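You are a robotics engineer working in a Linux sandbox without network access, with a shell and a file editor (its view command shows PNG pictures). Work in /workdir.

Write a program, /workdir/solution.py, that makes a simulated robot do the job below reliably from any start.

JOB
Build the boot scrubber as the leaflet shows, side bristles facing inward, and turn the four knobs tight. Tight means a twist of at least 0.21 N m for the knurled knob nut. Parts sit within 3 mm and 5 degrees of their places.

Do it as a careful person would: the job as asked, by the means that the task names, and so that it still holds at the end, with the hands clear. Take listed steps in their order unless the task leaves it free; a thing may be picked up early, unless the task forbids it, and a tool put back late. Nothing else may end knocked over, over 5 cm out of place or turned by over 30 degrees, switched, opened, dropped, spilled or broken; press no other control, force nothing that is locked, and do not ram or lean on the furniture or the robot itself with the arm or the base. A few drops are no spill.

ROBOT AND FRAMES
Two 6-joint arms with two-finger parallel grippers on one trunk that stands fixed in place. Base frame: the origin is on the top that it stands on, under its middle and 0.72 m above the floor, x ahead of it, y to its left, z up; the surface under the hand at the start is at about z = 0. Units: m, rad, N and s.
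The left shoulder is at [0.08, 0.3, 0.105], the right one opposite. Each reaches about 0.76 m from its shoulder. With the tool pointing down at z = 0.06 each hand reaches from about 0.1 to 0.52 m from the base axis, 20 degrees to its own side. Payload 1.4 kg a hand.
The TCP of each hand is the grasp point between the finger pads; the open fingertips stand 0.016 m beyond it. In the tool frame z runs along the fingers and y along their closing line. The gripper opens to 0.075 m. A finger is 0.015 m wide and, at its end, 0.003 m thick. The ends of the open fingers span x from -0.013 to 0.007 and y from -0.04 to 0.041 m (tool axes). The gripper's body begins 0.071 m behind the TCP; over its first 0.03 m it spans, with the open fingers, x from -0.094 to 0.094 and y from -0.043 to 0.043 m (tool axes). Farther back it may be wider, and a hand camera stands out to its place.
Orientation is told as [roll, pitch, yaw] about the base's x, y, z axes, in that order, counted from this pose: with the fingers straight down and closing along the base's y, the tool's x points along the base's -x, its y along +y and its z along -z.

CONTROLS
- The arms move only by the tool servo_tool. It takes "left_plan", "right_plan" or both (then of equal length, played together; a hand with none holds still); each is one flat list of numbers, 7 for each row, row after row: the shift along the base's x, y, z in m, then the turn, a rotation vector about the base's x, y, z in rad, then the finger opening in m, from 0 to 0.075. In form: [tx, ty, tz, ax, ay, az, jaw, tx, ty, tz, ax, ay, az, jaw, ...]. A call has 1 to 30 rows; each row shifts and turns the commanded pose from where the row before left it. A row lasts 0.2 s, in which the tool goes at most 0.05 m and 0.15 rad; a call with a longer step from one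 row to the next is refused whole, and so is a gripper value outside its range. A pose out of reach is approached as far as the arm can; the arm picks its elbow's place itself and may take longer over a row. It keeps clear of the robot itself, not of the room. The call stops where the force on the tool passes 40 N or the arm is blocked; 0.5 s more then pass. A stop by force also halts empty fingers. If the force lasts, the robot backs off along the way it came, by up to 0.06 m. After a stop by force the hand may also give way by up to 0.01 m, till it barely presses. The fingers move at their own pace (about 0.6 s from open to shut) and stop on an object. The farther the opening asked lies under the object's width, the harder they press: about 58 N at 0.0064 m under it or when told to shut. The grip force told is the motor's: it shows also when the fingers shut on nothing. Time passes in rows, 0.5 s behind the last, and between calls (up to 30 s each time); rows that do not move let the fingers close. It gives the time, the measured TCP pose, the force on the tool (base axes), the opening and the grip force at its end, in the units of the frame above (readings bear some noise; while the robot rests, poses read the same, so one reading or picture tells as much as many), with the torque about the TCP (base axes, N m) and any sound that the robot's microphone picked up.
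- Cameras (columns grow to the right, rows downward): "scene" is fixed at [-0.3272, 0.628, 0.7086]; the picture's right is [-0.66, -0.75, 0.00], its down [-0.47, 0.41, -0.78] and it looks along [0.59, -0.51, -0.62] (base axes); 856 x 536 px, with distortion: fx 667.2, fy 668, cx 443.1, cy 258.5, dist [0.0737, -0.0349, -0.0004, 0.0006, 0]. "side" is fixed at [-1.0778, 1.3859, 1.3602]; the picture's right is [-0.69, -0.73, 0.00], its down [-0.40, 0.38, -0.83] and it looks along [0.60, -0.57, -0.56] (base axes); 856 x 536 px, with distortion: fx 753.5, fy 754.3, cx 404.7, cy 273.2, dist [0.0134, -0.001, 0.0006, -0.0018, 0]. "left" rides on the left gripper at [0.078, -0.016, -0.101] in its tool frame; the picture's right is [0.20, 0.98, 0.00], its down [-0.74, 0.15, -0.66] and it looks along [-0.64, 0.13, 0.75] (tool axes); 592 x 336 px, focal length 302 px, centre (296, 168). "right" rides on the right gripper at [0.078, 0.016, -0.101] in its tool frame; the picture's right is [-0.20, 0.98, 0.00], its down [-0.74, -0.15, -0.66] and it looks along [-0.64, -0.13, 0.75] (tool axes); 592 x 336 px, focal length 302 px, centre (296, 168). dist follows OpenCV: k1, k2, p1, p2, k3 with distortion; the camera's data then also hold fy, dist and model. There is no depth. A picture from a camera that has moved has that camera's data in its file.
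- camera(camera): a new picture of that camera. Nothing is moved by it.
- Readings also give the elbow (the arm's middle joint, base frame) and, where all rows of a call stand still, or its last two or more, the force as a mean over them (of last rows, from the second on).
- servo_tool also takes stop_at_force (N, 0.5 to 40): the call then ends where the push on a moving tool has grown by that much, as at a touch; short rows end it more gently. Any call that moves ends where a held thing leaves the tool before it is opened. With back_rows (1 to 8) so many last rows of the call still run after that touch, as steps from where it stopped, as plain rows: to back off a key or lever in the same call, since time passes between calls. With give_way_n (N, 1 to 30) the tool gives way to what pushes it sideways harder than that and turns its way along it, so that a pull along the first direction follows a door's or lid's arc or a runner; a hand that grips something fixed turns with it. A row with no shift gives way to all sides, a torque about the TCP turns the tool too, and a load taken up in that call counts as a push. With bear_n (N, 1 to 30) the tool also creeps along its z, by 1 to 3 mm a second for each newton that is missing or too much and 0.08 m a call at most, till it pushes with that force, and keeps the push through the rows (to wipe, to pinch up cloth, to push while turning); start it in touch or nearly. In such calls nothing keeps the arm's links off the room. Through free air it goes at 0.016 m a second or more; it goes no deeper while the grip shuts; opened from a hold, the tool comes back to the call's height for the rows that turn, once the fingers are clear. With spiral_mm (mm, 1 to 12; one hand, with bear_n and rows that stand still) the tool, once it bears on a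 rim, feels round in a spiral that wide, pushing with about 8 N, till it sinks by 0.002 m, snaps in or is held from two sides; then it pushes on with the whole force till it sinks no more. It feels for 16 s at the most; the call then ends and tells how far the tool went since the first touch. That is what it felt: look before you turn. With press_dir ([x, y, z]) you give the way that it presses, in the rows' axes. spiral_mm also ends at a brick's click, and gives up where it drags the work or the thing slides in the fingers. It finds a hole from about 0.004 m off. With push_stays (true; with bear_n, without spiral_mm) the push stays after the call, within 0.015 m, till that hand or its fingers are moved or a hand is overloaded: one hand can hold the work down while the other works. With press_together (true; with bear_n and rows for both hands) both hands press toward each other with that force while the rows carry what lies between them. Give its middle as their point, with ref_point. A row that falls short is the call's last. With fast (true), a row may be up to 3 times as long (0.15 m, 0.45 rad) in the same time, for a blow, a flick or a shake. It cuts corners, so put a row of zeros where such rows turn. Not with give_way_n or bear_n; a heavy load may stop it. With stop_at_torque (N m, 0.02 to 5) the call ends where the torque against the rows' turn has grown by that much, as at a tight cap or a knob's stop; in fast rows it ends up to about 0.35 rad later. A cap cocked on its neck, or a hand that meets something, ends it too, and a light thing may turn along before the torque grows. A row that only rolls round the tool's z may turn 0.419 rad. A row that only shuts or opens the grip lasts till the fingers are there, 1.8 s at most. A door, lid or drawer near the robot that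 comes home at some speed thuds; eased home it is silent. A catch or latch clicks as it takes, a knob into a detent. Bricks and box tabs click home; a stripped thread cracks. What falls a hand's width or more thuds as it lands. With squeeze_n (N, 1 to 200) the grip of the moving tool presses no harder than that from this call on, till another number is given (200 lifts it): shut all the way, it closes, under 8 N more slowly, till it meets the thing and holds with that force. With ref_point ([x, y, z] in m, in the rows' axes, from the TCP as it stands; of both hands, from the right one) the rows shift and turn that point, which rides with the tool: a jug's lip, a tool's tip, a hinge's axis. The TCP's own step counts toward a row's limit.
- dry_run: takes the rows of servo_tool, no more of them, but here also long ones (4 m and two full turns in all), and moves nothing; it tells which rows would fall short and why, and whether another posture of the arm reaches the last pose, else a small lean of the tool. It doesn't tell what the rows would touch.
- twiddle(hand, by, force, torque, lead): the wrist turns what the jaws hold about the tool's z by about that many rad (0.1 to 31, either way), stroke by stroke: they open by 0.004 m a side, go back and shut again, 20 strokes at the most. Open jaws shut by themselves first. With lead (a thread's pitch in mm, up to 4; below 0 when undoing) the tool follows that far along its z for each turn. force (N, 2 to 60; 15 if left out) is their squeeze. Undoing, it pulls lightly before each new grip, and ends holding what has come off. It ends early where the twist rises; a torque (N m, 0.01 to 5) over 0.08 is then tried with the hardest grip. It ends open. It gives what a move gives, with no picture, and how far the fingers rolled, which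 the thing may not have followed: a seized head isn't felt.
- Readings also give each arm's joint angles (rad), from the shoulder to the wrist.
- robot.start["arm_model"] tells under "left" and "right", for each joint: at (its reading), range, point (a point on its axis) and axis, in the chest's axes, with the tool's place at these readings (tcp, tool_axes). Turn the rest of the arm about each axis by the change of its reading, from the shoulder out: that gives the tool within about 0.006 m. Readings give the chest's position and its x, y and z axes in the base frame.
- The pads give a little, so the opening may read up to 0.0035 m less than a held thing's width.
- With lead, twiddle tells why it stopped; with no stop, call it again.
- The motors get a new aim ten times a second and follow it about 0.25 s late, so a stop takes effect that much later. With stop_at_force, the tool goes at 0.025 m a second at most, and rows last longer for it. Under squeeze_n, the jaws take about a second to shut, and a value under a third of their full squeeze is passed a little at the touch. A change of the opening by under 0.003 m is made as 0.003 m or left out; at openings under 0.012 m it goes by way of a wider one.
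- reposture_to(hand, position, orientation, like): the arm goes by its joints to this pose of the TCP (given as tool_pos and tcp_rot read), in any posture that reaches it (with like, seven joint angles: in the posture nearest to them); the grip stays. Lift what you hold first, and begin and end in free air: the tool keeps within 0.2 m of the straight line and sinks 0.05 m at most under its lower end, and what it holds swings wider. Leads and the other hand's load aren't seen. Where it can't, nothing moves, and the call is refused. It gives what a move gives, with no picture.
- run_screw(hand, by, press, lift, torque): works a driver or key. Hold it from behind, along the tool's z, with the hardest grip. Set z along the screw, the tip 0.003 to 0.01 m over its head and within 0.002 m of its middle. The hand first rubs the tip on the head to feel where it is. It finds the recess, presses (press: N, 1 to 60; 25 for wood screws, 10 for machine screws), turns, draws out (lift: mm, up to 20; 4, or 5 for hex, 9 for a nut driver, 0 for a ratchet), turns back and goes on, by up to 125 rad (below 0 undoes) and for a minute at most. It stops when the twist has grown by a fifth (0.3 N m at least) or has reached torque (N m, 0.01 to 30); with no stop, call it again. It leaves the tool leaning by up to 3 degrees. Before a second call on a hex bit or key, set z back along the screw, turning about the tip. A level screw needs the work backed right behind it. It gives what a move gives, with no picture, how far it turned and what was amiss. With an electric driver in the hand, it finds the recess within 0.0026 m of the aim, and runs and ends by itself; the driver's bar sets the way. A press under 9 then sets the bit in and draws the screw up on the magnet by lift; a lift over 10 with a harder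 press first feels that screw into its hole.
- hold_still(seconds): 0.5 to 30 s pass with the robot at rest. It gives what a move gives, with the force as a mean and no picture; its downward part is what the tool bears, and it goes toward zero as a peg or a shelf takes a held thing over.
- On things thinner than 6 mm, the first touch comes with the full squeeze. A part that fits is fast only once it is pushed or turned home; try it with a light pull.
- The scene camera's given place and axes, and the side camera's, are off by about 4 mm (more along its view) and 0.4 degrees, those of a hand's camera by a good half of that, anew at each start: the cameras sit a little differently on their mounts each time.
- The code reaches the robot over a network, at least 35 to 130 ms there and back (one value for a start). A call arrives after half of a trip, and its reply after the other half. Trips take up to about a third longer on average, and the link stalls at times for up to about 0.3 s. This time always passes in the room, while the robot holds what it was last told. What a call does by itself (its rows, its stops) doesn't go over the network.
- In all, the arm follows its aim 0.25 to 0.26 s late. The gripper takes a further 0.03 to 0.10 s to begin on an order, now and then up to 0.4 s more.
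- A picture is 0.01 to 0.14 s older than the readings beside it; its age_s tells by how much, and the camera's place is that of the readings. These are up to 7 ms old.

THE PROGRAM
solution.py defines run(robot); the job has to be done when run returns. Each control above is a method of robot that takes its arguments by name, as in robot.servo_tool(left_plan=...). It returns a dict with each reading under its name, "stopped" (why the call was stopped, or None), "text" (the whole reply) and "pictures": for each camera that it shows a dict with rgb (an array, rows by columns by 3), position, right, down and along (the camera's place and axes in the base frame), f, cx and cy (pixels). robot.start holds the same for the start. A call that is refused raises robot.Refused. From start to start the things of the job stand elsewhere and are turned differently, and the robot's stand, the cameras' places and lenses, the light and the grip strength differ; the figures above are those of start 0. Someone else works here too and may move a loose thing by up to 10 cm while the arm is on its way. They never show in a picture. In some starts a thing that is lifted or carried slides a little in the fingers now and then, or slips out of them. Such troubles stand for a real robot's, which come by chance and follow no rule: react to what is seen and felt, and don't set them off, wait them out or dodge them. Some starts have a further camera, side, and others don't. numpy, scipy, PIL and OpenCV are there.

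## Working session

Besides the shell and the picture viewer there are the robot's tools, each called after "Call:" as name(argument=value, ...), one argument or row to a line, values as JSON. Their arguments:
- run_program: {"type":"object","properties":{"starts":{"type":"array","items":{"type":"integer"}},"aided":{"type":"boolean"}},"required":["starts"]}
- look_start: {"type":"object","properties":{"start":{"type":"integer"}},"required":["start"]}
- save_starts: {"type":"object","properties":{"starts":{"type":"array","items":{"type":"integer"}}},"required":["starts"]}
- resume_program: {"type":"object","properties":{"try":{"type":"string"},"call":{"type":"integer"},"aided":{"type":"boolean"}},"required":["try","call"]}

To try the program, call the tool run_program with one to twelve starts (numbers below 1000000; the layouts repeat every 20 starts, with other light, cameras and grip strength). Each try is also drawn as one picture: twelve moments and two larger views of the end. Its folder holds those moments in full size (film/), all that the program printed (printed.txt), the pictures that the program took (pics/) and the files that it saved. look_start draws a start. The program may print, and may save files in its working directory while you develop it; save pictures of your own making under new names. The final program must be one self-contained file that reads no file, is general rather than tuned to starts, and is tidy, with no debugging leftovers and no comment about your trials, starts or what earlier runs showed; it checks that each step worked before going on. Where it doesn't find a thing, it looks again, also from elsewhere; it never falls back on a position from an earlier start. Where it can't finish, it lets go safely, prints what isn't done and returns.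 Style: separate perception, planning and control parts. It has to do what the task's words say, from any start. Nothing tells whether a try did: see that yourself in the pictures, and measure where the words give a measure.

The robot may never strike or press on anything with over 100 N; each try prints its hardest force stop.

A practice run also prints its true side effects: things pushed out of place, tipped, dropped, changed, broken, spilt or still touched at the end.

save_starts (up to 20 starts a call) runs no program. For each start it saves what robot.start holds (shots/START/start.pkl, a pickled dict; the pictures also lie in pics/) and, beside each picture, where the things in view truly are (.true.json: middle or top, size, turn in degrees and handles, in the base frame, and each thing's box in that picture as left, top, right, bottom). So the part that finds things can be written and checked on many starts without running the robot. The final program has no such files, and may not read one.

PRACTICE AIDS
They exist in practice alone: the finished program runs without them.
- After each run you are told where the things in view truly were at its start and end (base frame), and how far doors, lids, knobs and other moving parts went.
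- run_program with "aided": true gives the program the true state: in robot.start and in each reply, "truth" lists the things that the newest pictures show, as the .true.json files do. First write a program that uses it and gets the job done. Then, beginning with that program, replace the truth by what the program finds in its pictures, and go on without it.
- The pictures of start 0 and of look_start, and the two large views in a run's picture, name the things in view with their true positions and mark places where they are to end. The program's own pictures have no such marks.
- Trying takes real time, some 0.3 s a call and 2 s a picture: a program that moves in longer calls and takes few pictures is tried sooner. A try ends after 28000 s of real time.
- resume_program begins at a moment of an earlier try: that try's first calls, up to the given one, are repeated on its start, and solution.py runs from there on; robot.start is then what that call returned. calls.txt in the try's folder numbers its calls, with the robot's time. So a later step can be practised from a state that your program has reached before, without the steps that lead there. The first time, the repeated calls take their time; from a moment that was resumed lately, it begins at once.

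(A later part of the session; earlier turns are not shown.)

```bash
cd /workdir; cat src/f_plan.py src/h_arm.py
```

```text
# =============================================================================
# Planning: free room, routes and places to look from
# =============================================================================

STAGE_EDGE = 0.155      # the bench nearer than this is bare, and parts can be set down on it


class Terrain:
    """The heights of bodies over the bench. What is free stays free when it rises."""

    CELL = 2 * MM
    LOW, HIGH = np.array([-0.25, -0.75]), np.array([0.7, 0.75])
    MARGINS = np.array([0, 2, 4, 6, 10, 14, 20, 30]) * MM

    def __init__(self, bodies):
        self.size = np.round((self.HIGH - self.LOW) / self.CELL).astype(int)
        heights = np.full(self.size, -1, np.float32)
        for shape, pose in bodies:
            for solid in shape.bodies:
                cells = np.clip((carry(pose, solid.corners)[:, :2] - self.LOW) / self.CELL, 0, self.size - 1).astype(int)
                window = tuple(slice(low, high + 1) for low, high in zip(cells.min(0), cells.max(0)))
                x, y = (low + (index[..., None] + 0.5) * self.CELL for low, index in zip(self.LOW, np.ogrid[window]))
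                a, b, c, d = (solid.planes @ inverse(pose)).T
                c = np.where(np.abs(c) < 1e-6, 1e-6, c)
                levels = -(a * x + b * y + d) / c
                top, bottom = levels[..., c > 0].min(-1), levels[..., c < 0].max(-1)
                heights[window] = np.maximum(heights[window], np.where(top > bottom, top, -1))
        kernels = itertools.cycle([cv2.getStructuringElement(kind, (3, 3)) for kind in (cv2.MORPH_RECT, cv2.MORPH_CROSS)])
        self.maps = [heights]
        for width in np.diff(self.MARGINS):
            for _ in range(round(width / self.CELL)):
                heights = cv2.dilate(heights, next(kernels))
            self.maps.append(heights)
        self.maps = np.reshape(self.maps, (len(self.maps), -1))

    def room(self, poses, points):
        """For each pose: the least room, up to the widest margin, that the points it carries have."""
        rooms = np.full(len(poses), self.MARGINS[-1])
        for first in range(0, len(poses), 200):
            x, y, z = carry_all(poses[first:first + 200], points).transpose(1, 0, 2)
            rows, columns = (np.clip(((place - np.float32(low)) / self.CELL).astype(np.int32), 0, size - 1)
                             for place, low, size in zip((x, y), self.LOW, self.size))
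            cells = rows * self.size[1] + columns
            near = np.nonzero(z - self.maps[-1][cells] < self.MARGINS[-1])
            spare = np.minimum(z[near] - self.maps[:, cells[near]], self.MARGINS[:, None]).max(0)
            np.minimum.at(rooms, first + near[0], spare)
        return rooms


class Scene:
    """What is known of the things on the bench."""

    def __init__(self, feet):
        self.fixtures = [(MAST, np.eye(4)), (WALLS, np.eye(4)), *[(ARM_FOOT, shift(*foot[:2])) for foot in feet]]
        self.base, self.leaflet = None, None
        self.parts = []
        self.vacant = []        # places (x, y) on the boards from which big parts have been taken
        self.phantoms = []      # bodies of parts that a closer look didn't show

    @property
    def marks(self):
        """Points along the edges of the base."""
        return carry(self.base, BASE.points[::12])

    def bodies(self, *without):
        standing = [(BASE, self.base), (LEAFLET, self.leaflet)] if self.base is not None else []
        return self.fixtures + standing + [part.body for part in self.parts if part not in without]

    def terrain(self, *without):
        return Terrain(self.bodies(*without))

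    def move_base(self, pose):
        for part in self.parts:
            if part.fitted:
                part.pose = pose @ inverse(self.base) @ part.pose
        self.base = pose

    def vacate(self, place):
        if all(np.linalg.norm(place - other) > 0.03 for other in self.vacant):
            self.vacant.append(place)

    def loose(self, kind):
        return [part for part in self.parts if part.kind is kind and not part.fitted]

    def fitted(self, *kinds):
        return [part for part in self.parts if part.kind in kinds and part.fitted]

    def astray(self, part):
        """Whether a loose part lies on the scrubber or on the stage, where it is in the way."""
        return part.middle[0] < STAGE_EDGE or (np.abs(carry(inverse(self.base), part.middle)[:2]) < BASE.box.max(0)[:2]).all()

    def credit(self, kind, pose):
        """How far a find is to be believed: not at all off the bench, and the less the more often it was wrong before."""
        refuted = sum(shape is kind.shape and overlaps(shape, pose, [(shape, other)]) and abs(pose[2, 2] - other[2, 2]) < 0.5
                      for shape, other in self.phantoms)
        return ((pose[:2, 3] > BENCH[0]) & (pose[:2, 3] < BENCH[1])).all() / (1 + refuted)

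    def open_seats(self, kind):
        taken = [part.middle for part in self.fitted(kind)]
        seats = [self.base @ seat for seat in kind.seats]
        return [seat for seat in seats if all(np.linalg.norm(carry(seat, kind.shape.middle) - at) > 0.02 for at in taken)]

    def missing(self):
        counts = {kind: len(kind.seats) - sum(part.kind is kind for part in self.parts) for kind in KINDS}
        return {kind: count for kind, count in counts.items() if count > 0}


def lowest(poses, points):
    return (poses[:, 2, :3] @ points.T).min(1) + poses[:, 2, 3]


def drawn_back(tools, distance):
    """Tool poses moved as nearly upward as the plane of the pads allows."""
    closing, moved = tools[..., :3, 1], tools.copy()
    moved[..., :3, 3] += distance * unit(UP - closing[..., 2:] * closing)
    return moved


class Reach:
    """Where one arm can put its hand, and how it gets there."""

    PACE = np.array([0.12, 0.12, 0.12, 0.14, 0.14, 0.14])     # rad of each joint in a row
    CRUISING_HEIGHT = 0.045

    def __init__(self, calibration, mount, view):
        """`mount` is the camera's pose in the tool's frame, and `view` one of its views with the fingers open."""
        self.calibration, self.mount, self.view = calibration, mount, view
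        self.clear = cv2.erode(view.clear, np.ones((21, 21)), borderValue=0)
        self.body = np.vstack([PALM.skin[PALM.skin[:, 2] > -0.135], WRIST.bodies[0].skin(18 * MM), carry(mount, CAMERA.skin)])
        self.corners = np.vstack([PALM.corners, WRIST.corners, carry(mount, CAMERA.corners)])
        self.high = calibration.solve(shift(0.25, 0, 0.2) @ frame(calibration.chain.foot) @ turn(Y_AXIS, -25 * DEG)
                                      @ frame(axes=TOOL_DOWN))[0]
        self.random = np.random.default_rng(0)
        self.lookouts = self.scatter(50000)

    def hand(self, opening):
        """Points all over the hand, in the tool's frame."""
        return np.vstack([self.body, *[carry(pose, shape.skin) for shape, pose in fingers(np.eye(4), opening)]])

    def scatter(self, count):
        """Those of so many random poses, well above the bench, that the tool reaches with ease."""
        bearing, radius, height, yaw, lean, towards = self.random.uniform(
            (-1.4, 0.12, 0.09, -np.pi, 0, -np.pi), (1.4, 0.52, 0.3, np.pi, 1.0, np.pi), (count, 6)).T
        poses = np.tile(np.eye(4), (count, 1, 1))
        leaning = Rotation.from_rotvec(lean[:, None] * np.c_[np.cos(towards), np.sin(towards), 0 * lean])
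        poses[:, :3, :3] = (leaning * Rotation.from_rotvec(yaw[:, None] * UP)).as_matrix() @ TOOL_DOWN
        poses[:, :2, 3] = self.calibration.chain.foot[:2] + radius[:, None] * np.c_[np.cos(bearing), np.sin(bearing)]
        poses[:, 2, 3] = height
        return poses[(self.calibration.solve(poses)[1] > 0.25) & (lowest(poses, self.corners) > 0.1)]

    def effort(self, start, ends):
        """About how many rows it takes from one set of joint angles to others."""
        return np.abs((ends - start) / self.PACE).max(-1)

    def strain(self, tools, opening, terrain, floor=0.0, slack=4 * MM):
        """What it costs to have the hand at each pose: infinitely much where it can't be there."""
        tips = np.vstack([carry(pose, shape.corners) for shape, pose in fingers(np.eye(4), opening)])
        able = np.flatnonzero((lowest(tools, tips) > floor) & (lowest(tools, self.corners) > floor + 6 * MM))
        ease = self.calibration.solve(tools[able])[1]
        able, ease, points = able[ease > 0.04], ease[ease > 0.04], self.hand(opening)
        room = terrain.room(tools[able], points[::7])
        close = (room > 0) & (room < terrain.MARGINS[-1])
        room[close] = terrain.room(tools[able[close]], points)
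        costs = np.full(len(tools), np.inf)
        costs[able] = np.where(room > 1.5 * MM, 6 * np.exp(-room / slack) + 2 * np.exp(-ease / 0.07), np.inf)
        return costs + 2 * np.maximum(np.linalg.norm(tools[:, :2, 3] - self.calibration.chain.foot[:2], axis=1) - 0.35, 0)

    def hover(self, tool, least, most):
        """The tool drawn back from what it straddles by as much as it reaches with ease."""
        poses = np.array([drawn_back(tool, distance) for distance in np.linspace(most, least, 8)])
        return poses[np.argmax(np.minimum(self.calibration.solve(poses)[1], 0.15))]

    def above(self, tool, points, terrain):
        """The tool raised till the points on the hand are clear of everything, or as nearly as it reaches."""
        poses = np.array([shift(z=height) @ tool for height in np.arange(0, 0.16, 0.004)])
        poses = poses[:1 + np.cumprod(self.calibration.solve(poses[1:])[1] > 0).sum()]
        return poses[np.argmax(np.minimum(terrain.room(poses, points), 0.0139))]

    def route(self, start, goal, points, terrain, margin=0.02):
        """Tool poses that lead from joint angles to a pose, keeping the points on the hand clear; None if none do."""
        end = self.calibration.solve(goal)[0]

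        def raised(joints, share):
            return joints + share * (self.high - joints) * [0, 1, 1, 1, 1, 0]

        def lifted(joints, height):
            higher, ease = self.calibration.solve(shift(z=height) @ self.calibration.tool(joints))
            return higher if ease > 0 or height < 0.01 else lifted(joints, height - 0.01)

        def rooms(path):
            poses = np.array([self.calibration.tool(joints) for joints in path])
            return poses, np.array([terrain.room(poses, points), lowest(poses, points) - self.CRUISING_HEIGHT])

        def length(stops):
            return sum(self.effort(a, b) + 0.01 * np.abs(b - a).sum() for a, b in zip(stops, stops[1:]))

        shares = (0, 0.25, 0.5, 1)
        options = [[start, raised(start, a), raised(end, b), end] for a in shares for b in shares]
        leaving, arriving = lifted(start, 0.06), lifted(end, 0.06)
        for far in self.calibration.solve(self.random.choice(self.lookouts, 60))[0]:
            along, aside = self.random.uniform(0, 1, (2, 6))
            near = start + along * (end - start)
            options += [[start, far, end], [start, raised(start, 0.5), far, raised(end, 0.5), end],
                        [start, leaving, near + aside[1] * (far - near) * [aside[0] / 2, 1, 1, 1, 1, aside[5] / 2], arriving, end]]
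        at_ends = rooms([start, end])[1] - 0.003
        best, least_want = None, margin - 0.006
        for stops in sorted(options[:16], key=length) + sorted(options[16:], key=length):
            path = np.vstack([np.linspace(a, b, int(1.5 * self.effort(a, b)) + 2)[1:] for a, b in zip(stops, stops[1:])])
            poses, room = rooms(path)
            away = np.array([self.effort(start, path), self.effort(end, path)])
            needed = np.minimum(margin, (at_ends[..., None] + 0.002 * away).min(1))
            want = (needed - room).max()
            if want < least_want and (room >= np.minimum(needed, 0.004)).all():
                best, least_want = [*poses[:-1], goal], want
            if least_want <= 0:
                break
        return best

    def sights(self, tools, points):
        """How well the camera shows each point when the tool is at each pose."""
        cameras = tools @ self.mount
        x, y, depth = carry_all(np.linalg.inv(cameras), points).transpose(1, 0, 2)
        pixels = self.view.centre + self.view.focal * np.stack([x, y], -1) / np.maximum(depth, 1e-3)[..., None]
        distance = np.sqrt(x ** 2 + y ** 2 + depth ** 2)
        steepness = (cameras[:, 2, 3, None] - points[:, 2]) / distance
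        quality = np.clip(steepness * 2.5 - 1.1, 0, 1) * np.clip(1.9 - distance / 0.28, 0, 1)
        return sample(self.clear, np.clip(pixels, -9, 999)) * quality

    def best_lookouts(self, merits, terrain, margin, count=1):
        """The indices of the best lookouts that have room."""
        order = np.argsort(-merits)[:300]
        return order[terrain.room(self.lookouts[order], self.hand(OPEN)) >= margin][:count]


# =============================================================================
# Control of one arm
# =============================================================================

class Setback(Exception):
    """A step didn't work, but may when it is tried anew."""


class Failure(Exception):
    """The job can't be finished."""


class Link:
    """The robot with its newest readings."""

    def __init__(self, robot):
        self.robot, self.readings = robot, robot.start

    def call(self, name, **arguments):
        try:
            self.readings = getattr(self.robot, name)(**arguments)
        except self.robot.Refused as refusal:
            raise Setback(f"a move was refused: {refusal}") from None
        return self.readings

    def picture(self, camera):
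        return self.robot.camera(camera=camera)["pictures"][camera]


class Arm:
    """Moves one tool through true poses and takes its camera's pictures."""

    ROWS_A_CALL = 30
    TURN_A_ROW = 0.13

    def __init__(self, link, side):
        self.link, self.side = link, side
        start = link.robot.start
        self.calibration = Calibration(Chain(start["arm_model"][side], np.array(start["chest position"])))
        view = self.view(start["pictures"][side])
        self.reach = Reach(self.calibration, inverse(self.pose) @ view.pose, view)
        self.jaw = OPEN
        self.load, self.held = None, None       # the part in the fingers, and its pose in the tool's frame
        self.origin = None                      # the tool's pose when it took that part
        self.aim = self.read_pose       # where the tool would come to rest, as read, with nothing in its way

    def reading(self, name):
        return np.array(self.link.readings[f"{self.side}_{name}"])

    @property
    def joints(self):
        return self.reading("joint angles")[JOINTS]

    @property
    def read_pose(self):
        return frame(self.reading("tool_pos"), Rotation.from_euler("xyz", self.reading("tcp_rot")).as_matrix() @ TOOL_DOWN)

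    @property
    def pose(self):
        return self.calibration.correction(self.joints) @ self.read_pose

    @property
    def opening(self):
        return float(self.reading("opening"))

    def twist(self, point):
        """The torque on the tool about the upright through a point."""
        return (self.reading("wrist_torque") + np.cross(self.pose[:3, 3] - point, self.reading("wrist_force")))[2]

    def play(self, rows, **options):
        """Sends rows of (shift, turn, jaw), and tells why they were stopped, if they were."""
        for first in range(0, len(rows), self.ROWS_A_CALL):
            plan = [float(value) for row in rows[first:first + self.ROWS_A_CALL] for value in row]
            reply = self.link.call("servo_tool", **{f"{self.side}_plan": plan}, **options)
            if reply["stopped"] or "out of reach" in reply["text"]:
                return reply["stopped"] or "out of reach"
        return None

    def rows(self, poses, step, pace):
        """Rows that go through true poses, easing in and out. `pace` is a share of the full speed, or one for each pose."""
        path = [self.aim] + [self.calibration.reading(pose) for pose in poses]
        lengths = np.max([np.divide(gap(a, b), (step, self.TURN_A_ROW)) for a, b in zip(path, path[1:])], 1) / pace + 1e-6
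        marks = np.r_[0, np.cumsum(lengths)]
        for count in itertools.count(1):
            strides = np.minimum(np.minimum(np.arange(count) + 1, count - np.arange(count)) * 0.4, 1)
            if strides.sum() >= marks[-1]:
                break
        places = np.interp(np.cumsum(strides) / strides.sum() * marks[-1], marks, np.arange(len(marks)))
        stops = path[:1] + [blend(path[int(p)], path[min(int(p) + 1, len(poses))], p % 1) for p in places]
        return [[*(b[:3, 3] - a[:3, 3]), *rotation_vector(b[:3, :3] @ a[:3, :3].T), self.jaw] for a, b in zip(stops, stops[1:])]

    def move(self, *poses, step=0.04, pace=1.0, touching=False, **options):
        """Goes through true poses, and tells why it didn't get there, if so. With `touching`, something may hold it off."""
        stop = self.play(self.rows(poses, step, pace), **options)
        distance, angle = gap(self.pose, poses[-1])
        held_back = not touching and (distance > 25 * MM or angle > 10 * DEG)
        self.aim = blend(self.calibration.reading(poses[-1]), self.read_pose, 1 if stop else 0 if touching or held_back else 0.7)
        return stop or ("something held it back" if held_back else None)

    def go(self, *poses, **options):
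        """A move that nothing should stop."""
        stop = self.move(*poses, **options)
        if stop:
            raise Setback(f"the {self.side} arm was stopped: {stop}")

    def swing(self, tool, axis, angle, rise=0.0, **options):
        """Turns the tool from a pose about the upright through a point. Gives the last pose, and what `move` does."""
        poses = [shift(z=rise * share) @ turn_about(axis, UP * angle * share) @ tool
                 for share in np.linspace(0, 1, int(abs(angle) / 0.15) + 2)[1:]]
        return poses[-1], self.move(*poses, **options)

    def points(self):
        """Points all over the hand and its load, in the tool's frame."""
        points = self.reach.hand(max(self.jaw, self.opening))
        return np.vstack([points, carry(self.held, self.load.kind.shape.skin)]) if self.load else points

    def rise(self, terrain):
        """Goes straight up, if the hand or its load isn't clear of everything."""
        goal = self.reach.above(self.pose, self.points(), terrain)
        if gap(goal, self.pose)[0] > 1 * MM:
            note('rise', self.side, (goal - self.pose)[2, 3] / MM)  #DBG
            self.go(shift(z=2 * MM) @ goal, step=0.015, touching=True)

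    def travel(self, goal, terrain, margin=0.02):
        self.rise(terrain)
        path = self.reach.route(self.joints, goal, self.points(), terrain, margin)
        note('travel', self.side, goal[:3, 3] / MM, path and len(path))  #DBG
        if path is None:
            raise Setback(f"the {self.side} arm has no free way")
        self.go(*path, pace=np.clip(terrain.room(np.array(path), self.points()) / 0.02, 0.4, 1))

    def settle(self, goal, **options):
        """Goes to a pose in free air, and makes good what the joints' friction leaves."""
        for _ in range(2):
            self.go(goal, **options)
            distance, angle = gap(self.pose, goal)
            if distance < 1 * MM and angle < 0.6 * DEG or distance > 6 * MM:
                break

    def grip(self, jaw, **options):
        self.jaw = float(np.clip(jaw, 0, OPEN))
        return self.play([[0] * 6 + [self.jaw]], **options)

    def is_empty(self):
        """Shuts the fingers, and tells whether there is nothing between them."""
        self.grip(0)
        return self.opening < 1.5 * MM

    def view(self, picture):
        tool = self.pose
        return View(picture, self.calibration.camera(self.joints, camera_pose(picture)),
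                    [*fingers(tool, self.opening), (PALM, tool)])

    def look(self):
        return self.view(self.link.picture(self.side))
```

```bash
cd /workdir; cat src/i_scout.py
```

```text
# =============================================================================
# Control: keeping track of the things on the bench
# =============================================================================

def slide(base, pose):
    """How far the studs have slid if the base has gone to a pose."""
    studs = np.c_[STUDS, np.full(4, STUD_TOP / 2)] * MM
    return np.linalg.norm((carry(pose, studs) - carry(base, studs))[:, :2], axis=1).max()


class Scout:
    """Finds the base and the parts, and lets one arm at a time work."""

    SIGHTINGS = 8
    PARKING_ANGLE = 0.45
    SLIDING = spread((8, 8, 0), (0, 0, 3))      # of a base that may have been pushed

    def __init__(self, link, arms):
        self.link, self.arms = link, arms
        self.scene = Scene([arm.calibration.chain.foot for arm in arms])
        self.parked = set()
        self.visited = []       # the tools' poses at the lookouts
        x, y = np.meshgrid(*[np.arange(low + 0.03, high - 0.03, 0.025) for low, high in BENCH.T])
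        self.grid = np.c_[x.ravel(), y.ravel(), np.full(x.size, 0.02)]
        self.interest = np.zeros(len(self.grid))    # in each point of the grid

    def park(self, arm):
        if arm not in self.parked:
            foot = arm.calibration.chain.foot
            pose = turn_about(foot, UP * np.sign(foot[1]) * self.PARKING_ANGLE) @ arm.calibration.tool(arm.reach.high)
            arm.travel(pose, self.scene.terrain())
            self.parked.add(arm)

    def use(self, arm):
        for other in self.arms:
            if other is not arm:
                self.park(other)
        self.parked.discard(arm)
        return arm

    def arm_of(self, reach):
        return self.use(next(arm for arm in self.arms if arm.reach is reach))

    def visit(self, arm, lookout, terrain):
        """The view from a lookout with the fingers open, or None if the arm doesn't get there."""
        arm.jaw = OPEN
        try:
            self.use(arm).travel(arm.reach.lookouts[lookout], terrain, 0.028)
        except Setback as setback:
            print(setback)
            return None
        self.visited.append(arm.pose)
        return arm.look()

    def view_of(self, points, *without):
        """An arm and its view from where it sees some points, and the base as well."""
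        terrain, options = self.scene.terrain(), []
        bodies = [(shape, inverse(pose)) for shape, pose in self.scene.bodies(*without) if shape is not BASE]
        for arm in self.arms:
            reach = arm.reach
            efforts = reach.effort(arm.joints, arm.calibration.solve(reach.lookouts)[0]) + 25 * (arm in self.parked)
            merits = reach.sights(reach.lookouts, points).mean(1) * reach.random.uniform(0.85, 1, len(efforts))
            merits *= (0.2 + np.minimum(reach.sights(reach.lookouts, self.scene.marks).mean(1), 0.4)) * (1 - 0.01 * efforts)
            for tool in self.visited[-2:]:
                merits *= np.minimum(0.3 + np.linalg.norm((reach.lookouts - tool)[:, :3] @ reach.mount[:, 3], axis=1) / 0.15, 1)
            for lookout in reach.best_lookouts(merits, terrain, 0.03, 12):
                eye = (reach.lookouts[lookout] @ reach.mount)[:3, 3]
                hidden = np.any([shape.hides(carry(back, eye), carry(back, points)) for shape, back in bodies], 0)
                options.append((merits[lookout] * (1 - hidden.mean()), arm, lookout))
        for _, arm, lookout in sorted(options, key=lambda option: -option[0])[:4]:
            view = self.visit(arm, lookout, terrain)
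            if view:
                return arm, view
        raise Setback("no place to look from was reached")

    # ---- the base

    def guess_base(self):
        """Poses that the base may have, as the scene camera shows it."""
        picture = self.link.picture("scene")
        chart = Chart([View(picture, camera_pose(picture))], np.array([[0, -0.35], [0.62, 0.45]]))
        return [pose for _, pose in chart.peaks(BASE, np.eye(4), np.arange(-90, 90, 3) * DEG, 3)]

    def calibrate(self, arm):
        """Looks at the base from all round to learn the arm's errors, and tells whether that worked."""
        calibration, reach, base = arm.calibration, arm.reach, self.scene.base
        terrain, joints = self.scene.terrain(), calibration.solve(reach.lookouts)[0]
        shares = np.minimum(reach.sights(reach.lookouts, self.scene.marks).mean(1), 0.45)
        misses = 0
        while len(calibration.sightings) < self.SIGHTINGS and misses < 4 + len(calibration.sightings):
            early = len(calibration.sightings) < 2
            merits = shares + 0.2 * reach.random.random(len(shares)) - early * (reach.lookouts[:, 2, 3] < 0.19)
            lookout = max(reach.best_lookouts(merits, terrain, 0.03, 60), key=lambda i: (
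                calibration.lesson(joints[i], reach.lookouts[i] @ reach.mount, base) - 0.06 * reach.effort(arm.joints, joints[i])))
            view = self.visit(arm, lookout, terrain)
            fit = view and Assembly(base, []).search(
                view, calibration.doubt(arm.joints, view.pose, base) + spread(2, 0.5), 75 if early else 45)
            note('sight', arm.side, fit and (round(fit.support, 2), round(fit.amount), to_twist(inverse(base) @ fit.pose) / SC))  #DBG
            if fit and fit.support > 0.73 and fit.amount > 100:
                calibration.record(arm.joints, view.pose, fit)
                calibration.learn(base)
            else:
                misses += 1
                shares[lookout] = -1
        return len(calibration.sightings) >= self.SIGHTINGS - 2

    def find_base(self):
        """Finds the base, and calibrates the arms against it."""
        scene = self.scene
        for arm in self.arms:
            arm.go(shift(z=0.05) @ turn_about(arm.pose[:3, 3], -0.3 * Y_AXIS) @ arm.pose)
            self.park(arm)
        for guess in itertools.chain.from_iterable(self.guess_base() for _ in range(2)):
            note('guess', guess[:3, 3] / MM, heading(guess) / DEG)  #DBG
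            scene.base = scene.leaflet = guess
            if all(self.calibrate(arm) for arm in self.arms):
                break
            for arm in self.arms:
                arm.calibration.forget()
        else:
            raise Failure("the scrubber's base wasn't found")
        calibrations = [arm.calibration for arm in self.arms]
        read = np.mean([calibration.chain.foot for calibration in calibrations], 0) * [1, 1, 0]
        true = np.mean([carry(calibration.seat, calibration.chain.foot) for calibration in calibrations], 0)
        stand = level(*true[:2], 0, np.mean([calibration.yaw for calibration in calibrations])) @ frame(-read)
        scene.base = scene.leaflet = inverse(stand) @ scene.base
        for calibration in calibrations:
            calibration.learn(scene.base)
            note('cal', calibration.values / np.r_[[DEG] * 9, SC, SC])  #DBG
        note('base', scene.base[:3, 3] / MM, heading(scene.base) / DEG)  #DBG
        aside = np.abs(carry(inverse(scene.base), self.grid)[:, 1]) > 0.12
        self.interest = 1.0 * (aside & (self.grid[:, 0] > 0.1) & (self.grid[:, 0] < 0.57))

    def see_base(self, arm, view, *without):
        """A fit of the base to a view. It is only sought farther off if it doesn't show well where it should."""
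        base = self.scene.base
        assembly = Assembly(base, [part for part in self.scene.parts if part not in without])
        doubt = 4 * arm.calibration.sensitivity(arm.joints, view.pose, base)[1] + spread(1.2, (0.12, 0.12, 0.2))
        fit = assembly.fit(view, doubt)
        if fit.support < 0.7 and fit.wanted.sum() > 120:
            other = assembly.search(view, doubt + self.SLIDING, 60)
            fit = other if other.support > max(fit.support + 0.12, 0.68) else fit
        note('   base', round(fit.support, 2), round(fit.amount), to_twist(inverse(base) @ fit.pose) / SC, round(slide(base, fit.pose) / MM, 1))  #DBG
        return fit

    def base_in(self, arm, view, *without):
        """The motion that takes what a view shows to its place against the base; None if the base has moved."""
        fit = self.see_base(arm, view, *without)
        if fit.support > 0.5 and slide(self.scene.base, fit.pose) < 4 * MM:
            return self.scene.base @ inverse(fit.pose)
        return np.eye(4) if fit.wanted.sum() < 60 else None

    def follow_base(self):
        """Makes sure of where the base stands, and finds it anew if it has moved."""
        scene, known = self.scene, self.scene.base

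        def guesses():
            yield known
            yield from self.guess_base()

        try:
            for guess in guesses():
                scene.move_base(guess)
                poses = []
                for attempt in range(8):
                    fit = self.see_base(*self.view_of(scene.marks))
                    if fit.support > 0.62 and fit.amount > 80:
                        if slide(known, fit.pose) < 2 * MM:
                            return
                        poses.append(np.r_[fit.pose[:2, 3], known[2, 3], heading(fit.pose)])
                        agreeing = [pose for pose in poses if slide(level(*pose), fit.pose) < 3 * MM]
                        scene.move_base(level(*np.mean(agreeing, 0)))
                        if len(agreeing) == 3:
                            note('BASE NOW', scene.base[:3, 3] / MM, heading(scene.base) / DEG)  #DBG
                            known = scene.base
                            return
                    elif attempt - len(poses) >= 2:
                        break
        finally:
            scene.move_base(known)
        raise Setback("the scrubber's base wasn't seen clearly")

    # ---- loose parts

    def sweep(self, arm, mine):
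        """Views that between them show what is of interest among some points of the grid."""
        reach, terrain, views = arm.reach, self.scene.terrain(), []
        sights, joints = reach.sights(reach.lookouts, self.grid[mine]), arm.calibration.solve(reach.lookouts)[0]
        for _ in range(int(np.clip(self.interest[mine].sum() / 40, 3, 8))):
            gains = sights @ self.interest[mine] * (1 - 0.008 * reach.effort(arm.joints, joints))
            lookout = reach.best_lookouts(gains * reach.random.uniform(0.95, 1, len(gains)), terrain, 0.03)[0]
            view = self.visit(arm, lookout, terrain)
            self.interest[mine] *= 1 - 0.6 * sights[lookout]
            views += [view] if view else []
        return views

    def search(self, floors):
        """Looks for the missing parts wherever there is interest, lying at any of some heights."""
        scene, finds = self.scene, []
        distances = [np.linalg.norm(self.grid - arm.calibration.chain.foot, axis=1) for arm in self.arms]
        fixed = Terrain([*scene.fixtures, (LEAFLET, scene.leaflet)]).room(np.array([*map(frame, self.grid)]), np.zeros((1, 3))) <= 0
        self.interest[fixed | (np.min(distances, 0) > 0.6) | (np.min(distances, 0) < 0.07)] = 0
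        for arm, distance in sorted(zip(self.arms, distances), key=lambda pair: pair[0] in self.parked):
            mine = (distance == np.min(distances, 0)) & (self.interest > 0.2)
            views = self.sweep(arm, mine) if self.interest[mine].sum() > 12 else []
            if views:
                area = np.array([self.grid[mine].min(0) - 0.07, self.grid[mine].max(0) + 0.07])[:, :2]
                chart = Chart(views, area)
                solid = [body for body in scene.bodies() if body[0] is not BASE] + [(BASE, scene.base)]
                for kind, count in scene.missing().items():
                    spotted = spot(kind, chart, solid, count, floors)
                    solid += [(kind.shape, pose) for merit, pose in spotted[:count] if merit > SURE]
                    finds += [(merit * scene.credit(kind, pose), kind, pose) for merit, pose in spotted]
        for merit, kind, pose in sorted(finds, key=lambda find: -find[0]):
            wanted = kind in scene.missing() and merit > LIKELY and not overlaps(kind.shape, pose, scene.bodies())
            if wanted:
                scene.parts.append(Part(kind, settled(kind, pose)))
            note('find' if wanted else 'skip', round(merit, 2), describe(Part(kind, pose)))  #DBG

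    def find_missing(self, rounds):
        """Searches till no part is missing, from the second round on all over the bench."""
        for attempt in range(rounds):
            if self.scene.missing():
                self.interest += 0.5 * (attempt > 0 or self.interest.max() < 0.5)
                self.search((0, BOARD_TOP, 0.026, 0.05)[:2 + 2 * (attempt > 0)])
        self.interest *= 0.3

    def lose(self, part):
        """Forgets a part that isn't where it was thought to be, and raises the interest around there."""
        self.scene.parts.remove(part)
        self.interest += np.clip(2 - np.linalg.norm((self.grid - part.middle)[:, :2], axis=1) / (0.08 + part.kind.shape.box.max() / 2), 0, 1)

    def confirm(self, part, view, closely=True):
        """Tells whether a view shows a loose part, and fits it anew if it has shifted or is looked at `closely`."""
        kind, bodies, centre = part.kind, self.scene.bodies(part), frame(part.middle)
        strict = closely and not overlaps(kind.shape, part.pose, self.scene.phantoms)
        needed = 0.45 if not strict else 0.8 if kind.shape.vivid else 0.55
        fit, shifted = locate(kind, part.pose, spread_about(centre, part.pose, 1.3, (0.5, 0.5, 0.7)), [view], bodies, 1), False
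        if fit.support < max(needed, 0.75):
            other = locate(kind, part.pose, spread_about(centre, part.pose, (4, 4, 2.5), (3, 3, 4)), [view], bodies)
            if other.support > max(fit.support + 0.1, needed + 0.05):
                fit, shifted = other, True
        note('confirm', kind.name, round(fit.support, 2), round(fit.weakest, 2), round(fit.amount), (carry(fit.pose, kind.shape.middle) - part.middle) / MM, rotation_vector(fit.pose[:3, :3] @ part.pose[:3, :3].T) / DEG)  #DBG
        shown = fit.support > needed and fit.weakest > 0.35 * strict
        if shown and (closely or shifted):
            part.pose = fit.pose
        return shown

    def check_around(self, arm, target):
        """Makes sure that the part under the hand and its neighbours are still where they were."""
        view, gone = arm.look(), []
        for part in list(self.scene.parts):
            shown = outline(view, part.kind.shape, part.pose, self.scene.bodies(part)).weights.sum()
            near = part.kind.shape.distance(carry(inverse(part.pose), target.middle[None]))[0] < 0.08
            if (part is target or near and not part.fitted and shown > 30) and not self.confirm(part, view, part is target):
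                self.lose(part)
                self.scene.phantoms.append(part.body)
                gone.append(part.kind.name)
        if gone:
            raise Setback(f"not where it was seen: {', '.join(gone)}")

    # ---- fitted parts

    def inspect(self, part):
        """Makes sure that a part lies on the seat that it was let go over, looking from further sides while in doubt."""
        scene, kind, views, fit = self.scene, part.kind, [], None
        place = inverse(scene.base) @ part.pose
        for attempt in range(5):
            arm, view = self.view_of(carry(part.pose, kind.shape.points[::4]), part)
            correction = self.base_in(arm, view)
            if correction is None or attempt == 0 and slide(scene.base, correction @ scene.base) > 2.5 * MM:
                self.follow_base()
                views = views if gap(part.pose, scene.base @ place)[0] < 0.1 * MM else []
                part.pose = scene.base @ place
                continue
            view.pose = correction @ view.pose
            views.append(view)
            prior = spread_about(frame(part.middle), part.pose, (1.5, 1.5, 4), (3, 2, 1))
            fit = locate(kind, part.pose, prior, views, scene.bodies(part))
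            marks = kind.holes if len(kind.holes) else kind.shape.box[kind.shape.box[:, 2] == 0]
            misses = np.linalg.norm(carry(fit.pose, marks) - carry(part.pose, marks), axis=1)
            levers = np.c_[np.tile(UP, (len(marks), 1)), np.cross(marks, UP)]
            doubts = np.sqrt(np.diag(levers @ np.linalg.solve(fit.information + np.linalg.inv(prior), levers.T)))
            note('VERIFY', kind.name, len(views), round(fit.support, 2), round(fit.amount), (fit.pose - part.pose)[:3, 3] / MM, misses / MM, doubts / MM)  #DBG
            if fit.support > 0.5 and (misses + doubts * (len(views) < 3)).max() < 4 * MM:
                part.fitted = True
                return
        if fit is None or fit.support < 0.5:
            self.lose(part)
            raise Setback(f"the {kind.name} doesn't show on its seat")
        part.pose = fit.pose
        raise Setback(f"the {kind.name} isn't down on its seat")
```

```bash
cd /workdir; cat src/g_transfer.py src/d_kit.py
```

```text
# =============================================================================
# Planning: how a part gets from where it lies to its seat
# =============================================================================

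TAKE_GAP, RELEASE_GAP = 6 * MM, 4 * MM      # between each open finger and the part
STAGE_SPOTS = [(0.12, y) for y in (-0.15, -0.08, 0, 0.08, 0.15)] + [(x, y) for x in (0.045, 0.075) for y in (-0.125, 0.125)]
SLACK = 1.7 * MM                            # how far off a hand may be that holds a part on its seat
KNOB_OPENING = 0.044
FIRST_TURN = 90 * DEG                       # that a knob must get before it is let go


@dataclass
class Stop:
    """A hand at a part: the part's pose in the labelling that goes with the grasp, and the tool's."""
    cost: float
    pose: np.ndarray = None
    tool: np.ndarray = None
    seat: np.ndarray = None
    topples: bool = False


class Transfer:
    """Finds the cheapest chain of grasps that brings a part to a seat, by way of the bare bench if need be."""

    SET_DOWN_COST = 3.0
    DROPS = np.array([0, 10, 20, 30]) * MM      # that a part may slide down its studs by itself
    WOBBLES = (0, 12 * DEG, -12 * DEG)          # off the part's own axes, which the closing fingers put right

    def __init__(self, kind, scene, terrain):
        self.kind, self.scene, self.terrain = kind, scene, terrain
        self.seats = np.array(scene.open_seats(kind))
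        self.stages, self.remaining, self.puts = [], None, {}

    def seating(self, reach, grasp):
        """The best way to fit the part when it is held so."""
        kind, best = self.kind, Stop(np.inf)
        if not grasp.precise:
            return best

        def strain(poses):
            return reach.strain(poses @ grasp.pose, grasp.width + 2 * RELEASE_GAP, self.terrain, slack=SLACK)

        poses = (self.seats[:, None] @ kind.symmetries).reshape(-1, 4, 4)
        above = kind.entry - self.seats[0, 2, 3]
        drops = [above] if kind is NUT else self.DROPS if len(kind.holes) else [0]
        path = [shift(z=above + (0.012 if len(kind.holes) else 0.05)) @ poses]
        if kind is NUT:
            path += [shift(z=above) @ poses @ turn(UP, -FIRST_TURN * share) for share in (0.5, 1)]
        costs = np.max([strain(stage) for stage in path], 0)
        costs += 1.2 * np.exp(-reach.sights(shift(z=above) @ poses @ grasp.pose, self.scene.marks).mean(1) / 0.05)
        able = np.flatnonzero(np.isfinite(costs))
        for drop in drops if len(able) else ():
            raised = shift(z=drop) @ poses[able]
            totals = costs[able] + strain(raised) + 35 * (drop - drops[0])
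            index = totals.argmin()
            if totals[index] < best.cost:
                seat = self.seats[able[index] // len(kind.symmetries)]
                best = Stop(totals[index], raised[index], raised[index] @ grasp.pose, seat)
        return best

    def takings(self, reach, grasp, poses, terrain, floor, wobbles=(0,)):
        """The costs (poses, ways) of taking a part at each pose, and for each way its labelling and tool pose.

        The poses must differ only in place and heading.
        """
        labels = np.tile(self.kind.symmetries, (len(wobbles), 1, 1))
        extra = 5 * np.abs(np.repeat(wobbles, len(self.kind.symmetries)))
        holds = np.concatenate([self.kind.symmetries @ grasp.pose @ turn_about(10 * MM * UP, X_AXIS * wobble)
                                for wobble in wobbles])
        _, closing, along, _ = (poses[0, 2] @ holds).T
        fair = (along < -0.6) & (np.abs(closing) < 0.5)
        if not fair.any():
            return np.full((len(poses), 1), np.inf), None, None
        labels, holds, extra = labels[fair], holds[fair], extra[fair]
        tools = (poses[:, None] @ holds).reshape(-1, 4, 4)
        opening = grasp.width + 2 * TAKE_GAP
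        costs = reach.strain(tools, opening, terrain, floor) + 2 * np.abs(tools[:, 2, 1])
        costs[reach.calibration.solve(drawn_back(tools, 0.045))[1] < 0.04] = np.inf
        return costs.reshape(len(poses), -1) + extra, labels, holds

    def taking(self, reach, grasp, part, terrain):
        """The best way to take a part with a grasp."""
        floor = max(lowest(part.pose[None], part.kind.shape.corners)[0] + 1 * MM,
                    BOARD_TOP - 1 * MM if part.middle[0] > STAGE_EDGE else 0)
        costs, labels, holds = self.takings(reach, grasp, part.pose[None], terrain, floor, self.WOBBLES)
        best = costs.argmin()
        if np.isinf(costs[0, best]):
            return Stop(np.inf)
        return Stop(costs[0, best] + grasp.cost, part.pose @ labels[best], part.pose @ holds[best])

    def lay_out_stages(self):
        """For each way to lie, on the bench and on the boards: the poses that have room."""
        shape = self.kind.shape
        for way, (spots, floor) in itertools.product(self.kind.rests, ((STAGE_SPOTS, 0), (self.scene.vacant, BOARD_TOP))):
            if way.leans and len(spots):
                yaws = [0] if self.kind.phases and way is self.kind.rests[0] else np.arange(0, 360, 22.5) * DEG
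                poses = np.array([level(x, y, floor, yaw) @ way.pose for x, y in spots for yaw in yaws])
                bare = (carry_all(poses, shape.corners)[:, 0].max(1) < STAGE_EDGE) | (floor > 0)
                poses = poses[bare & (self.terrain.room(poses, shape.skin) > 15 * MM)]
                if len(poses):
                    self.stages.append((way, poses, floor))

    def puttings(self, reach, grasp):
        """The ways to set the part down when it is held so: its poses and leans, the stages they lead to, their costs."""
        if (reach, grasp) not in self.puts:
            shape, first, found = self.kind.shape, 0, [(np.zeros((0, 4, 4)), [], np.zeros(0, int), [])]
            for way, poses, floor in self.stages:
                for axis, degrees in way.leans:
                    leans = self.kind.symmetries @ turn_about(shape.middle, axis * degrees * DEG)
                    _, closing, along, _ = (poses[0, 2] @ leans @ grasp.pose).T
                    for lean in leans[(along < -0.6) & ((np.abs(closing) < 0.13) | (abs(degrees) > 30))]:
                        leaning = poses @ lean
                        leaning[:, 2, 3] += floor - lowest(leaning, shape.corners)
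                        tools = leaning @ grasp.pose
                        costs = reach.strain(tools, grasp.width + 2 * RELEASE_GAP, self.terrain, floor + 1 * MM)
                        costs += abs(degrees) / 15 + 10 * np.maximum(0.11 - tools[:, 0, 3], 0)
                        costs[reach.calibration.solve(drawn_back(tools, 0.045))[1] < 0.04] = np.inf
                        found.append((leaning, [abs(degrees)] * len(poses), first + np.arange(len(poses)), costs + self.SET_DOWN_COST))
                first += len(poses)
            self.puts[reach, grasp] = [np.concatenate(column) for column in zip(*found)]
        return self.puts[reach, grasp]

    def putting(self, reach, grasp):
        """The best way to set the part down, with all that is still to do then counted in."""
        poses, leans, stages, costs = self.puttings(reach, grasp)
        if not len(poses):
            return Stop(np.inf)
        totals = costs + self.remaining[stages]
        best = totals.argmin()
        return Stop(totals[best], poses[best], poses[best] @ grasp.pose, topples=leans[best] > 12)

    def rate_stages(self, seatings):
        """Works out what it costs to get the part from each stage to its seat, given the costs of seating it."""
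        self.lay_out_stages()
        takes = {hold: np.concatenate([[], *[self.takings(*hold, poses, self.terrain, floor + 1 * MM)[0].min(1)
                                             for _, poses, floor in self.stages]]) + hold[1].cost for hold in seatings}
        onward = seatings
        for _ in range(4):
            self.remaining = np.min([takes[hold] + onward[hold] for hold in takes], 0)
            onward = {hold: min(cost, self.putting(*hold).cost) for hold, cost in seatings.items()}
        return onward

    def choose(self, reaches, parts, setbacks):
        """The part to take next, with the reach, the grasp and the stop to take it by; None if there is no way.

        `setbacks` counts those that each part, and each pair of reach and grasp, have led to.
        """
        seatings = {hold: self.seating(*hold).cost for hold in itertools.product(reaches, self.kind.grasps)}
        picks = [(part, *hold, self.taking(*hold, part, terrain))
                 for part, terrain in zip(parts, map(self.scene.terrain, parts)) for hold in seatings]

        def best(onward):
            costs = [stop.cost + onward[reach, grasp] + 0.5 * (setbacks[part] + setbacks[reach, grasp])
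                     for part, reach, grasp, stop in picks]
            return picks[np.argmin(costs)], min(costs)

        pick, self.cost = best(seatings)
        if self.cost > self.SET_DOWN_COST + 0.5:
            pick, self.cost = best(self.rate_stages(seatings))
        return pick if np.isfinite(self.cost) else None

    def destination(self, reach, grasp):
        """Where to bring the part now that it is held so."""
        stop = self.seating(reach, grasp)
        return stop if self.remaining is None else min(stop, self.putting(reach, grasp), key=lambda stop: stop.cost)

    def nearest_stage(self, reach, grasp):
        """The easiest way to be rid of the part that leaves it where it can be taken again."""
        self.rate_stages({(reach, other): 0.0 for other in self.kind.grasps})
        return self.putting(reach, grasp)


@dataclass
class Stroke:
    """A clockwise turn of a knob by a hand that goes round with it."""
    reach: Reach
    grasp: Grasp
    first: float        # the knob's heading at the start
    angle: float


def longest_stroke(reaches, seat, terrain):
    """The best way to turn the knob above a seat."""
    step, best, merit = 7.5 * DEG, None, 0.0
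    yaws = -np.arange(48) * step
    for reach, grasp in itertools.product(reaches, [grasp for grasp in NUT.grasps if grasp.precise]):
        tools = np.array([level(*seat[:3, 3], yaw) for yaw in yaws]) @ grasp.pose
        able = np.max([reach.strain(shift(z=z) @ tools, KNOB_OPENING, terrain, slack=SLACK) for z in (0, 0.014)], 0) < 1.2
        for first in np.flatnonzero(able & ~np.roll(able, 1)):
            angle = min(np.argmin(np.roll(able, -first)) - 1, 40) * step
            if angle / (1 + 1.5 * grasp.cost) > merit:
                best, merit = Stroke(reach, grasp, yaws[first], angle), angle / (1 + 1.5 * grasp.cost)
    return best


# =============================================================================
# The kit: how its parts lie, how they can be held, and where they go
# =============================================================================

@dataclass(eq=False)
class Grasp:
    pose: np.ndarray        # of the tool, in the part's frame
    width: float
    cost: float = 0.0
    precise: bool = True    # whether the part can be fitted when it is held so


@dataclass(eq=False)
class Rest:
    """A way to lie on a level top."""
    pose: np.ndarray
    headings: np.ndarray    # those that look different
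    leans: tuple = ()       # (axis, degrees) by which the part may be off when it is let go to lie so


@dataclass(eq=False)
class Kind:
    name: str
    shape: Shape
    rests: list
    symmetries: np.ndarray
    grasps: list
    seats: list             # poses in the frame of the scrubber's base
    holes: np.ndarray       # where the studs enter
    phases: tuple = ()      # of a round part: turns about its axis to try in fits

    @property
    def marks(self):
        """The points by which the part is lined up."""
        return self.holes if len(self.holes) else np.array([[-0.1, 0, 0], [0.1, 0, 0]])

    @property
    def entry(self):
        """The height at which the part first meets the scrubber."""
        return STUD_TOP * MM if len(self.holes) else RIB_TOP * MM


@dataclass(eq=False)
class Part:
    kind: Kind
    pose: np.ndarray
    fitted: bool = False
    tight: bool = False

    @property
    def body(self):
        return self.kind.shape, self.pose

    @property
    def middle(self):
        return carry(self.pose, self.kind.shape.middle)


def rest(shape, axis, degrees, period, step, leans=()):
    tipped = turn(axis, degrees * DEG)
    pose = frame(-np.r_[carry(tipped, shape.middle)[:2], carry(tipped, shape.corners)[:, 2].min()]) @ tipped
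    return Rest(pose, np.arange(0, period, step) * DEG, leans)


def grasps(point, depth, width, tilts, cost=0.0, roll=0, spin=0, precise=True):
    """Grasps with the fingertips `depth` beyond a point (mm), tilted about their closing line (degrees).

    Without roll and spin they come from above and close along y, with the camera towards -x.
    """
    centre = frame(np.multiply(point, MM)) @ turn(X_AXIS, roll * DEG) @ turn(UP, spin * DEG)
    return [Grasp(centre @ turn(Y_AXIS, -tilt * DEG) @ frame(axes=TOOL_DOWN) @ shift(z=depth * MM - FINGERTIP),
                  width * MM, cost + 0.4 * min(abs(tilt) / 45, 1) ** 2, precise) for tilt in tilts]


def spins(step):
    return np.array([turn(UP, angle * DEG) for angle in range(0, 360, step)])


def on_studs(height):
    return [shift(x * MM, y * MM, height * MM) for x, y in STUDS]


def righting(point, width, roll):
    """Grasps on a long part that has fallen over, by which it can be tipped."""
    return [grasp for spin in (0, 180) for x in (-25, 25)
            for grasp in grasps(np.add(point, (x, 0, 0)), 8, width, (0, 20), 1, roll, spin, precise=False)]


def side_brush(name, shape, height):
    holds = [grasp for spin, sign in ((0, -1), (180, 1)) for x, cost in ((0, 0.4), (20, 0.1), (40, 0))
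             for grasp in grasps((sign * x, 14, 20), 9, 52, LONG_TILTS, cost, spin=spin)]
    holds += [grasp for spin in (0, 180) for grasp in grasps((0, 14, 22), 6, 52, (0, 12, 25), 0.7, spin=spin)]
    return Kind(
        f"{name} side brush", shape,
        [rest(shape, X_AXIS, 0, 360, 3, (*LEVEL, (X_AXIS, 38), (X_AXIS, -45))), rest(shape, X_AXIS, 90, 180, 3),
         rest(shape, X_AXIS, -90, 180, 3)], np.array([np.eye(4), turn_about(shape.middle, Y_AXIS * np.pi)]),
        holds + righting((0, 30, 16), 24, -90) + righting((0, -2, 16), 32, 90),
        [level(0, y * MM, height * MM, yaw) for y, yaw in ((-100, 0), (100, np.pi))],
        np.array([[-85, 0, 0], [85, 0, 0]]) * MM)


LONG_TILTS = (-25, -12, 0, 12, 22, 32, 40)
ROUND_TILTS = (-90, -65, -52, -45, -36, -25, -12, 0, 12, 25, 36, 45, 52, 65, 90)
LEVEL = ((X_AXIS, 0),)
NEARLY_LEVEL = (*LEVEL, (Y_AXIS, 9), (Y_AXIS, -9))
TOPPLING = (*LEVEL, (X_AXIS, 42), (X_AXIS, 48))

SOLE = Kind(
    "red sole brush", SOLE_BRUSH,
    [rest(SOLE_BRUSH, X_AXIS, 0, 180, 3, TOPPLING), rest(SOLE_BRUSH, X_AXIS, 90, 360, 3, TOPPLING[1:]),
     rest(SOLE_BRUSH, X_AXIS, 180, 180, 3)], spins(180),
    [grasp for x, cost in ((-30, 0), (0, 0), (30, 0.4)) for grasp in grasps((x, 0, 29), 9, 31, LONG_TILTS, cost)]
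    + righting((0, 12, 20), 40, -90) + righting((0, 0, 5), 40, 180),
    [shift(0, y * MM, 10 * MM) for y in (-50, 0, 50)], np.zeros((0, 3)))
BAR = Kind(
    "scraper bar", SCRAPER_BAR,
    [rest(SCRAPER_BAR, X_AXIS, 0, 180, 2, TOPPLING), rest(SCRAPER_BAR, X_AXIS, 113, 360, 3),
     rest(SCRAPER_BAR, X_AXIS, 22, 360, 3)], spins(180),
    [grasp for x, cost in ((-50, 0), (-28, 0.2), (0, 0.7)) for grasp in grasps((x, 0, 19), 8, 3, LONG_TILTS, cost)]
    + [grasp for spin in (0, 180) for grasp in grasps((0, 7, 1.7), 4, 3.4, (0,), 1, roll=-90, spin=spin, precise=False)],
    [level(x * MM, 0, 26 * MM, np.pi / 2) for x in (85, -85)], np.array([[-100, 0, 0], [100, 0, 0]]) * MM)
SPACER = Kind(
    "sleeve", SLEEVE, [rest(SLEEVE, X_AXIS, 0, 1, 1, NEARLY_LEVEL), rest(SLEEVE, Y_AXIS, 90, 180, 15, LEVEL)],
    np.concatenate([spins(15), spins(15) @ turn_about(SLEEVE.middle, Y_AXIS * np.pi)]),
    grasps((0, 0, 14), 9, 20, ROUND_TILTS[3:-3]) + grasps((0, 0, 18), 6, 20, (-12, 0, 12), 0.5)
    + grasps((0, 0, 12), 4, 20, (-65, -52, -45, 45, 52, 65), 0.3)
    + [grasp for y in (4, 6.5) for grasp in grasps((0, y, 12), 4, 24, (0,), y / 8, roll=-90, precise=False)],
    on_studs(30), np.zeros((1, 3)), phases=(0,))
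BLUE_SIDE, YELLOW_SIDE = side_brush("blue", BLUE_BRUSH, 54.5), side_brush("yellow", YELLOW_BRUSH, 86.5)
NUT = Kind(
    "knob", KNOB,
    [rest(KNOB, X_AXIS, 0, 60, 15, NEARLY_LEVEL), rest(KNOB, Y_AXIS, 90, 360, 20, (*LEVEL, (Y_AXIS, 15), (Y_AXIS, -15))),
     rest(KNOB, Y_AXIS, 180, 60, 15), rest(KNOB, Y_AXIS, 65, 360, 20)], spins(15),
    grasps((0, 0, 20), 9, 32, ROUND_TILTS[3:-3]) + grasps((0, 0, 20), 5, 32, ROUND_TILTS, 0.4, precise=False)
    + grasps((0, 0, 4.5), 5, 18, (-142, -135, -128, 128, 135, 142, 180), 0.5, precise=False),
    on_studs(118), np.zeros((1, 3)), phases=(0, 20 * DEG, -20 * DEG))
KINDS = (SOLE, BAR, SPACER, BLUE_SIDE, YELLOW_SIDE, NUT)       # in the leaflet's order
```

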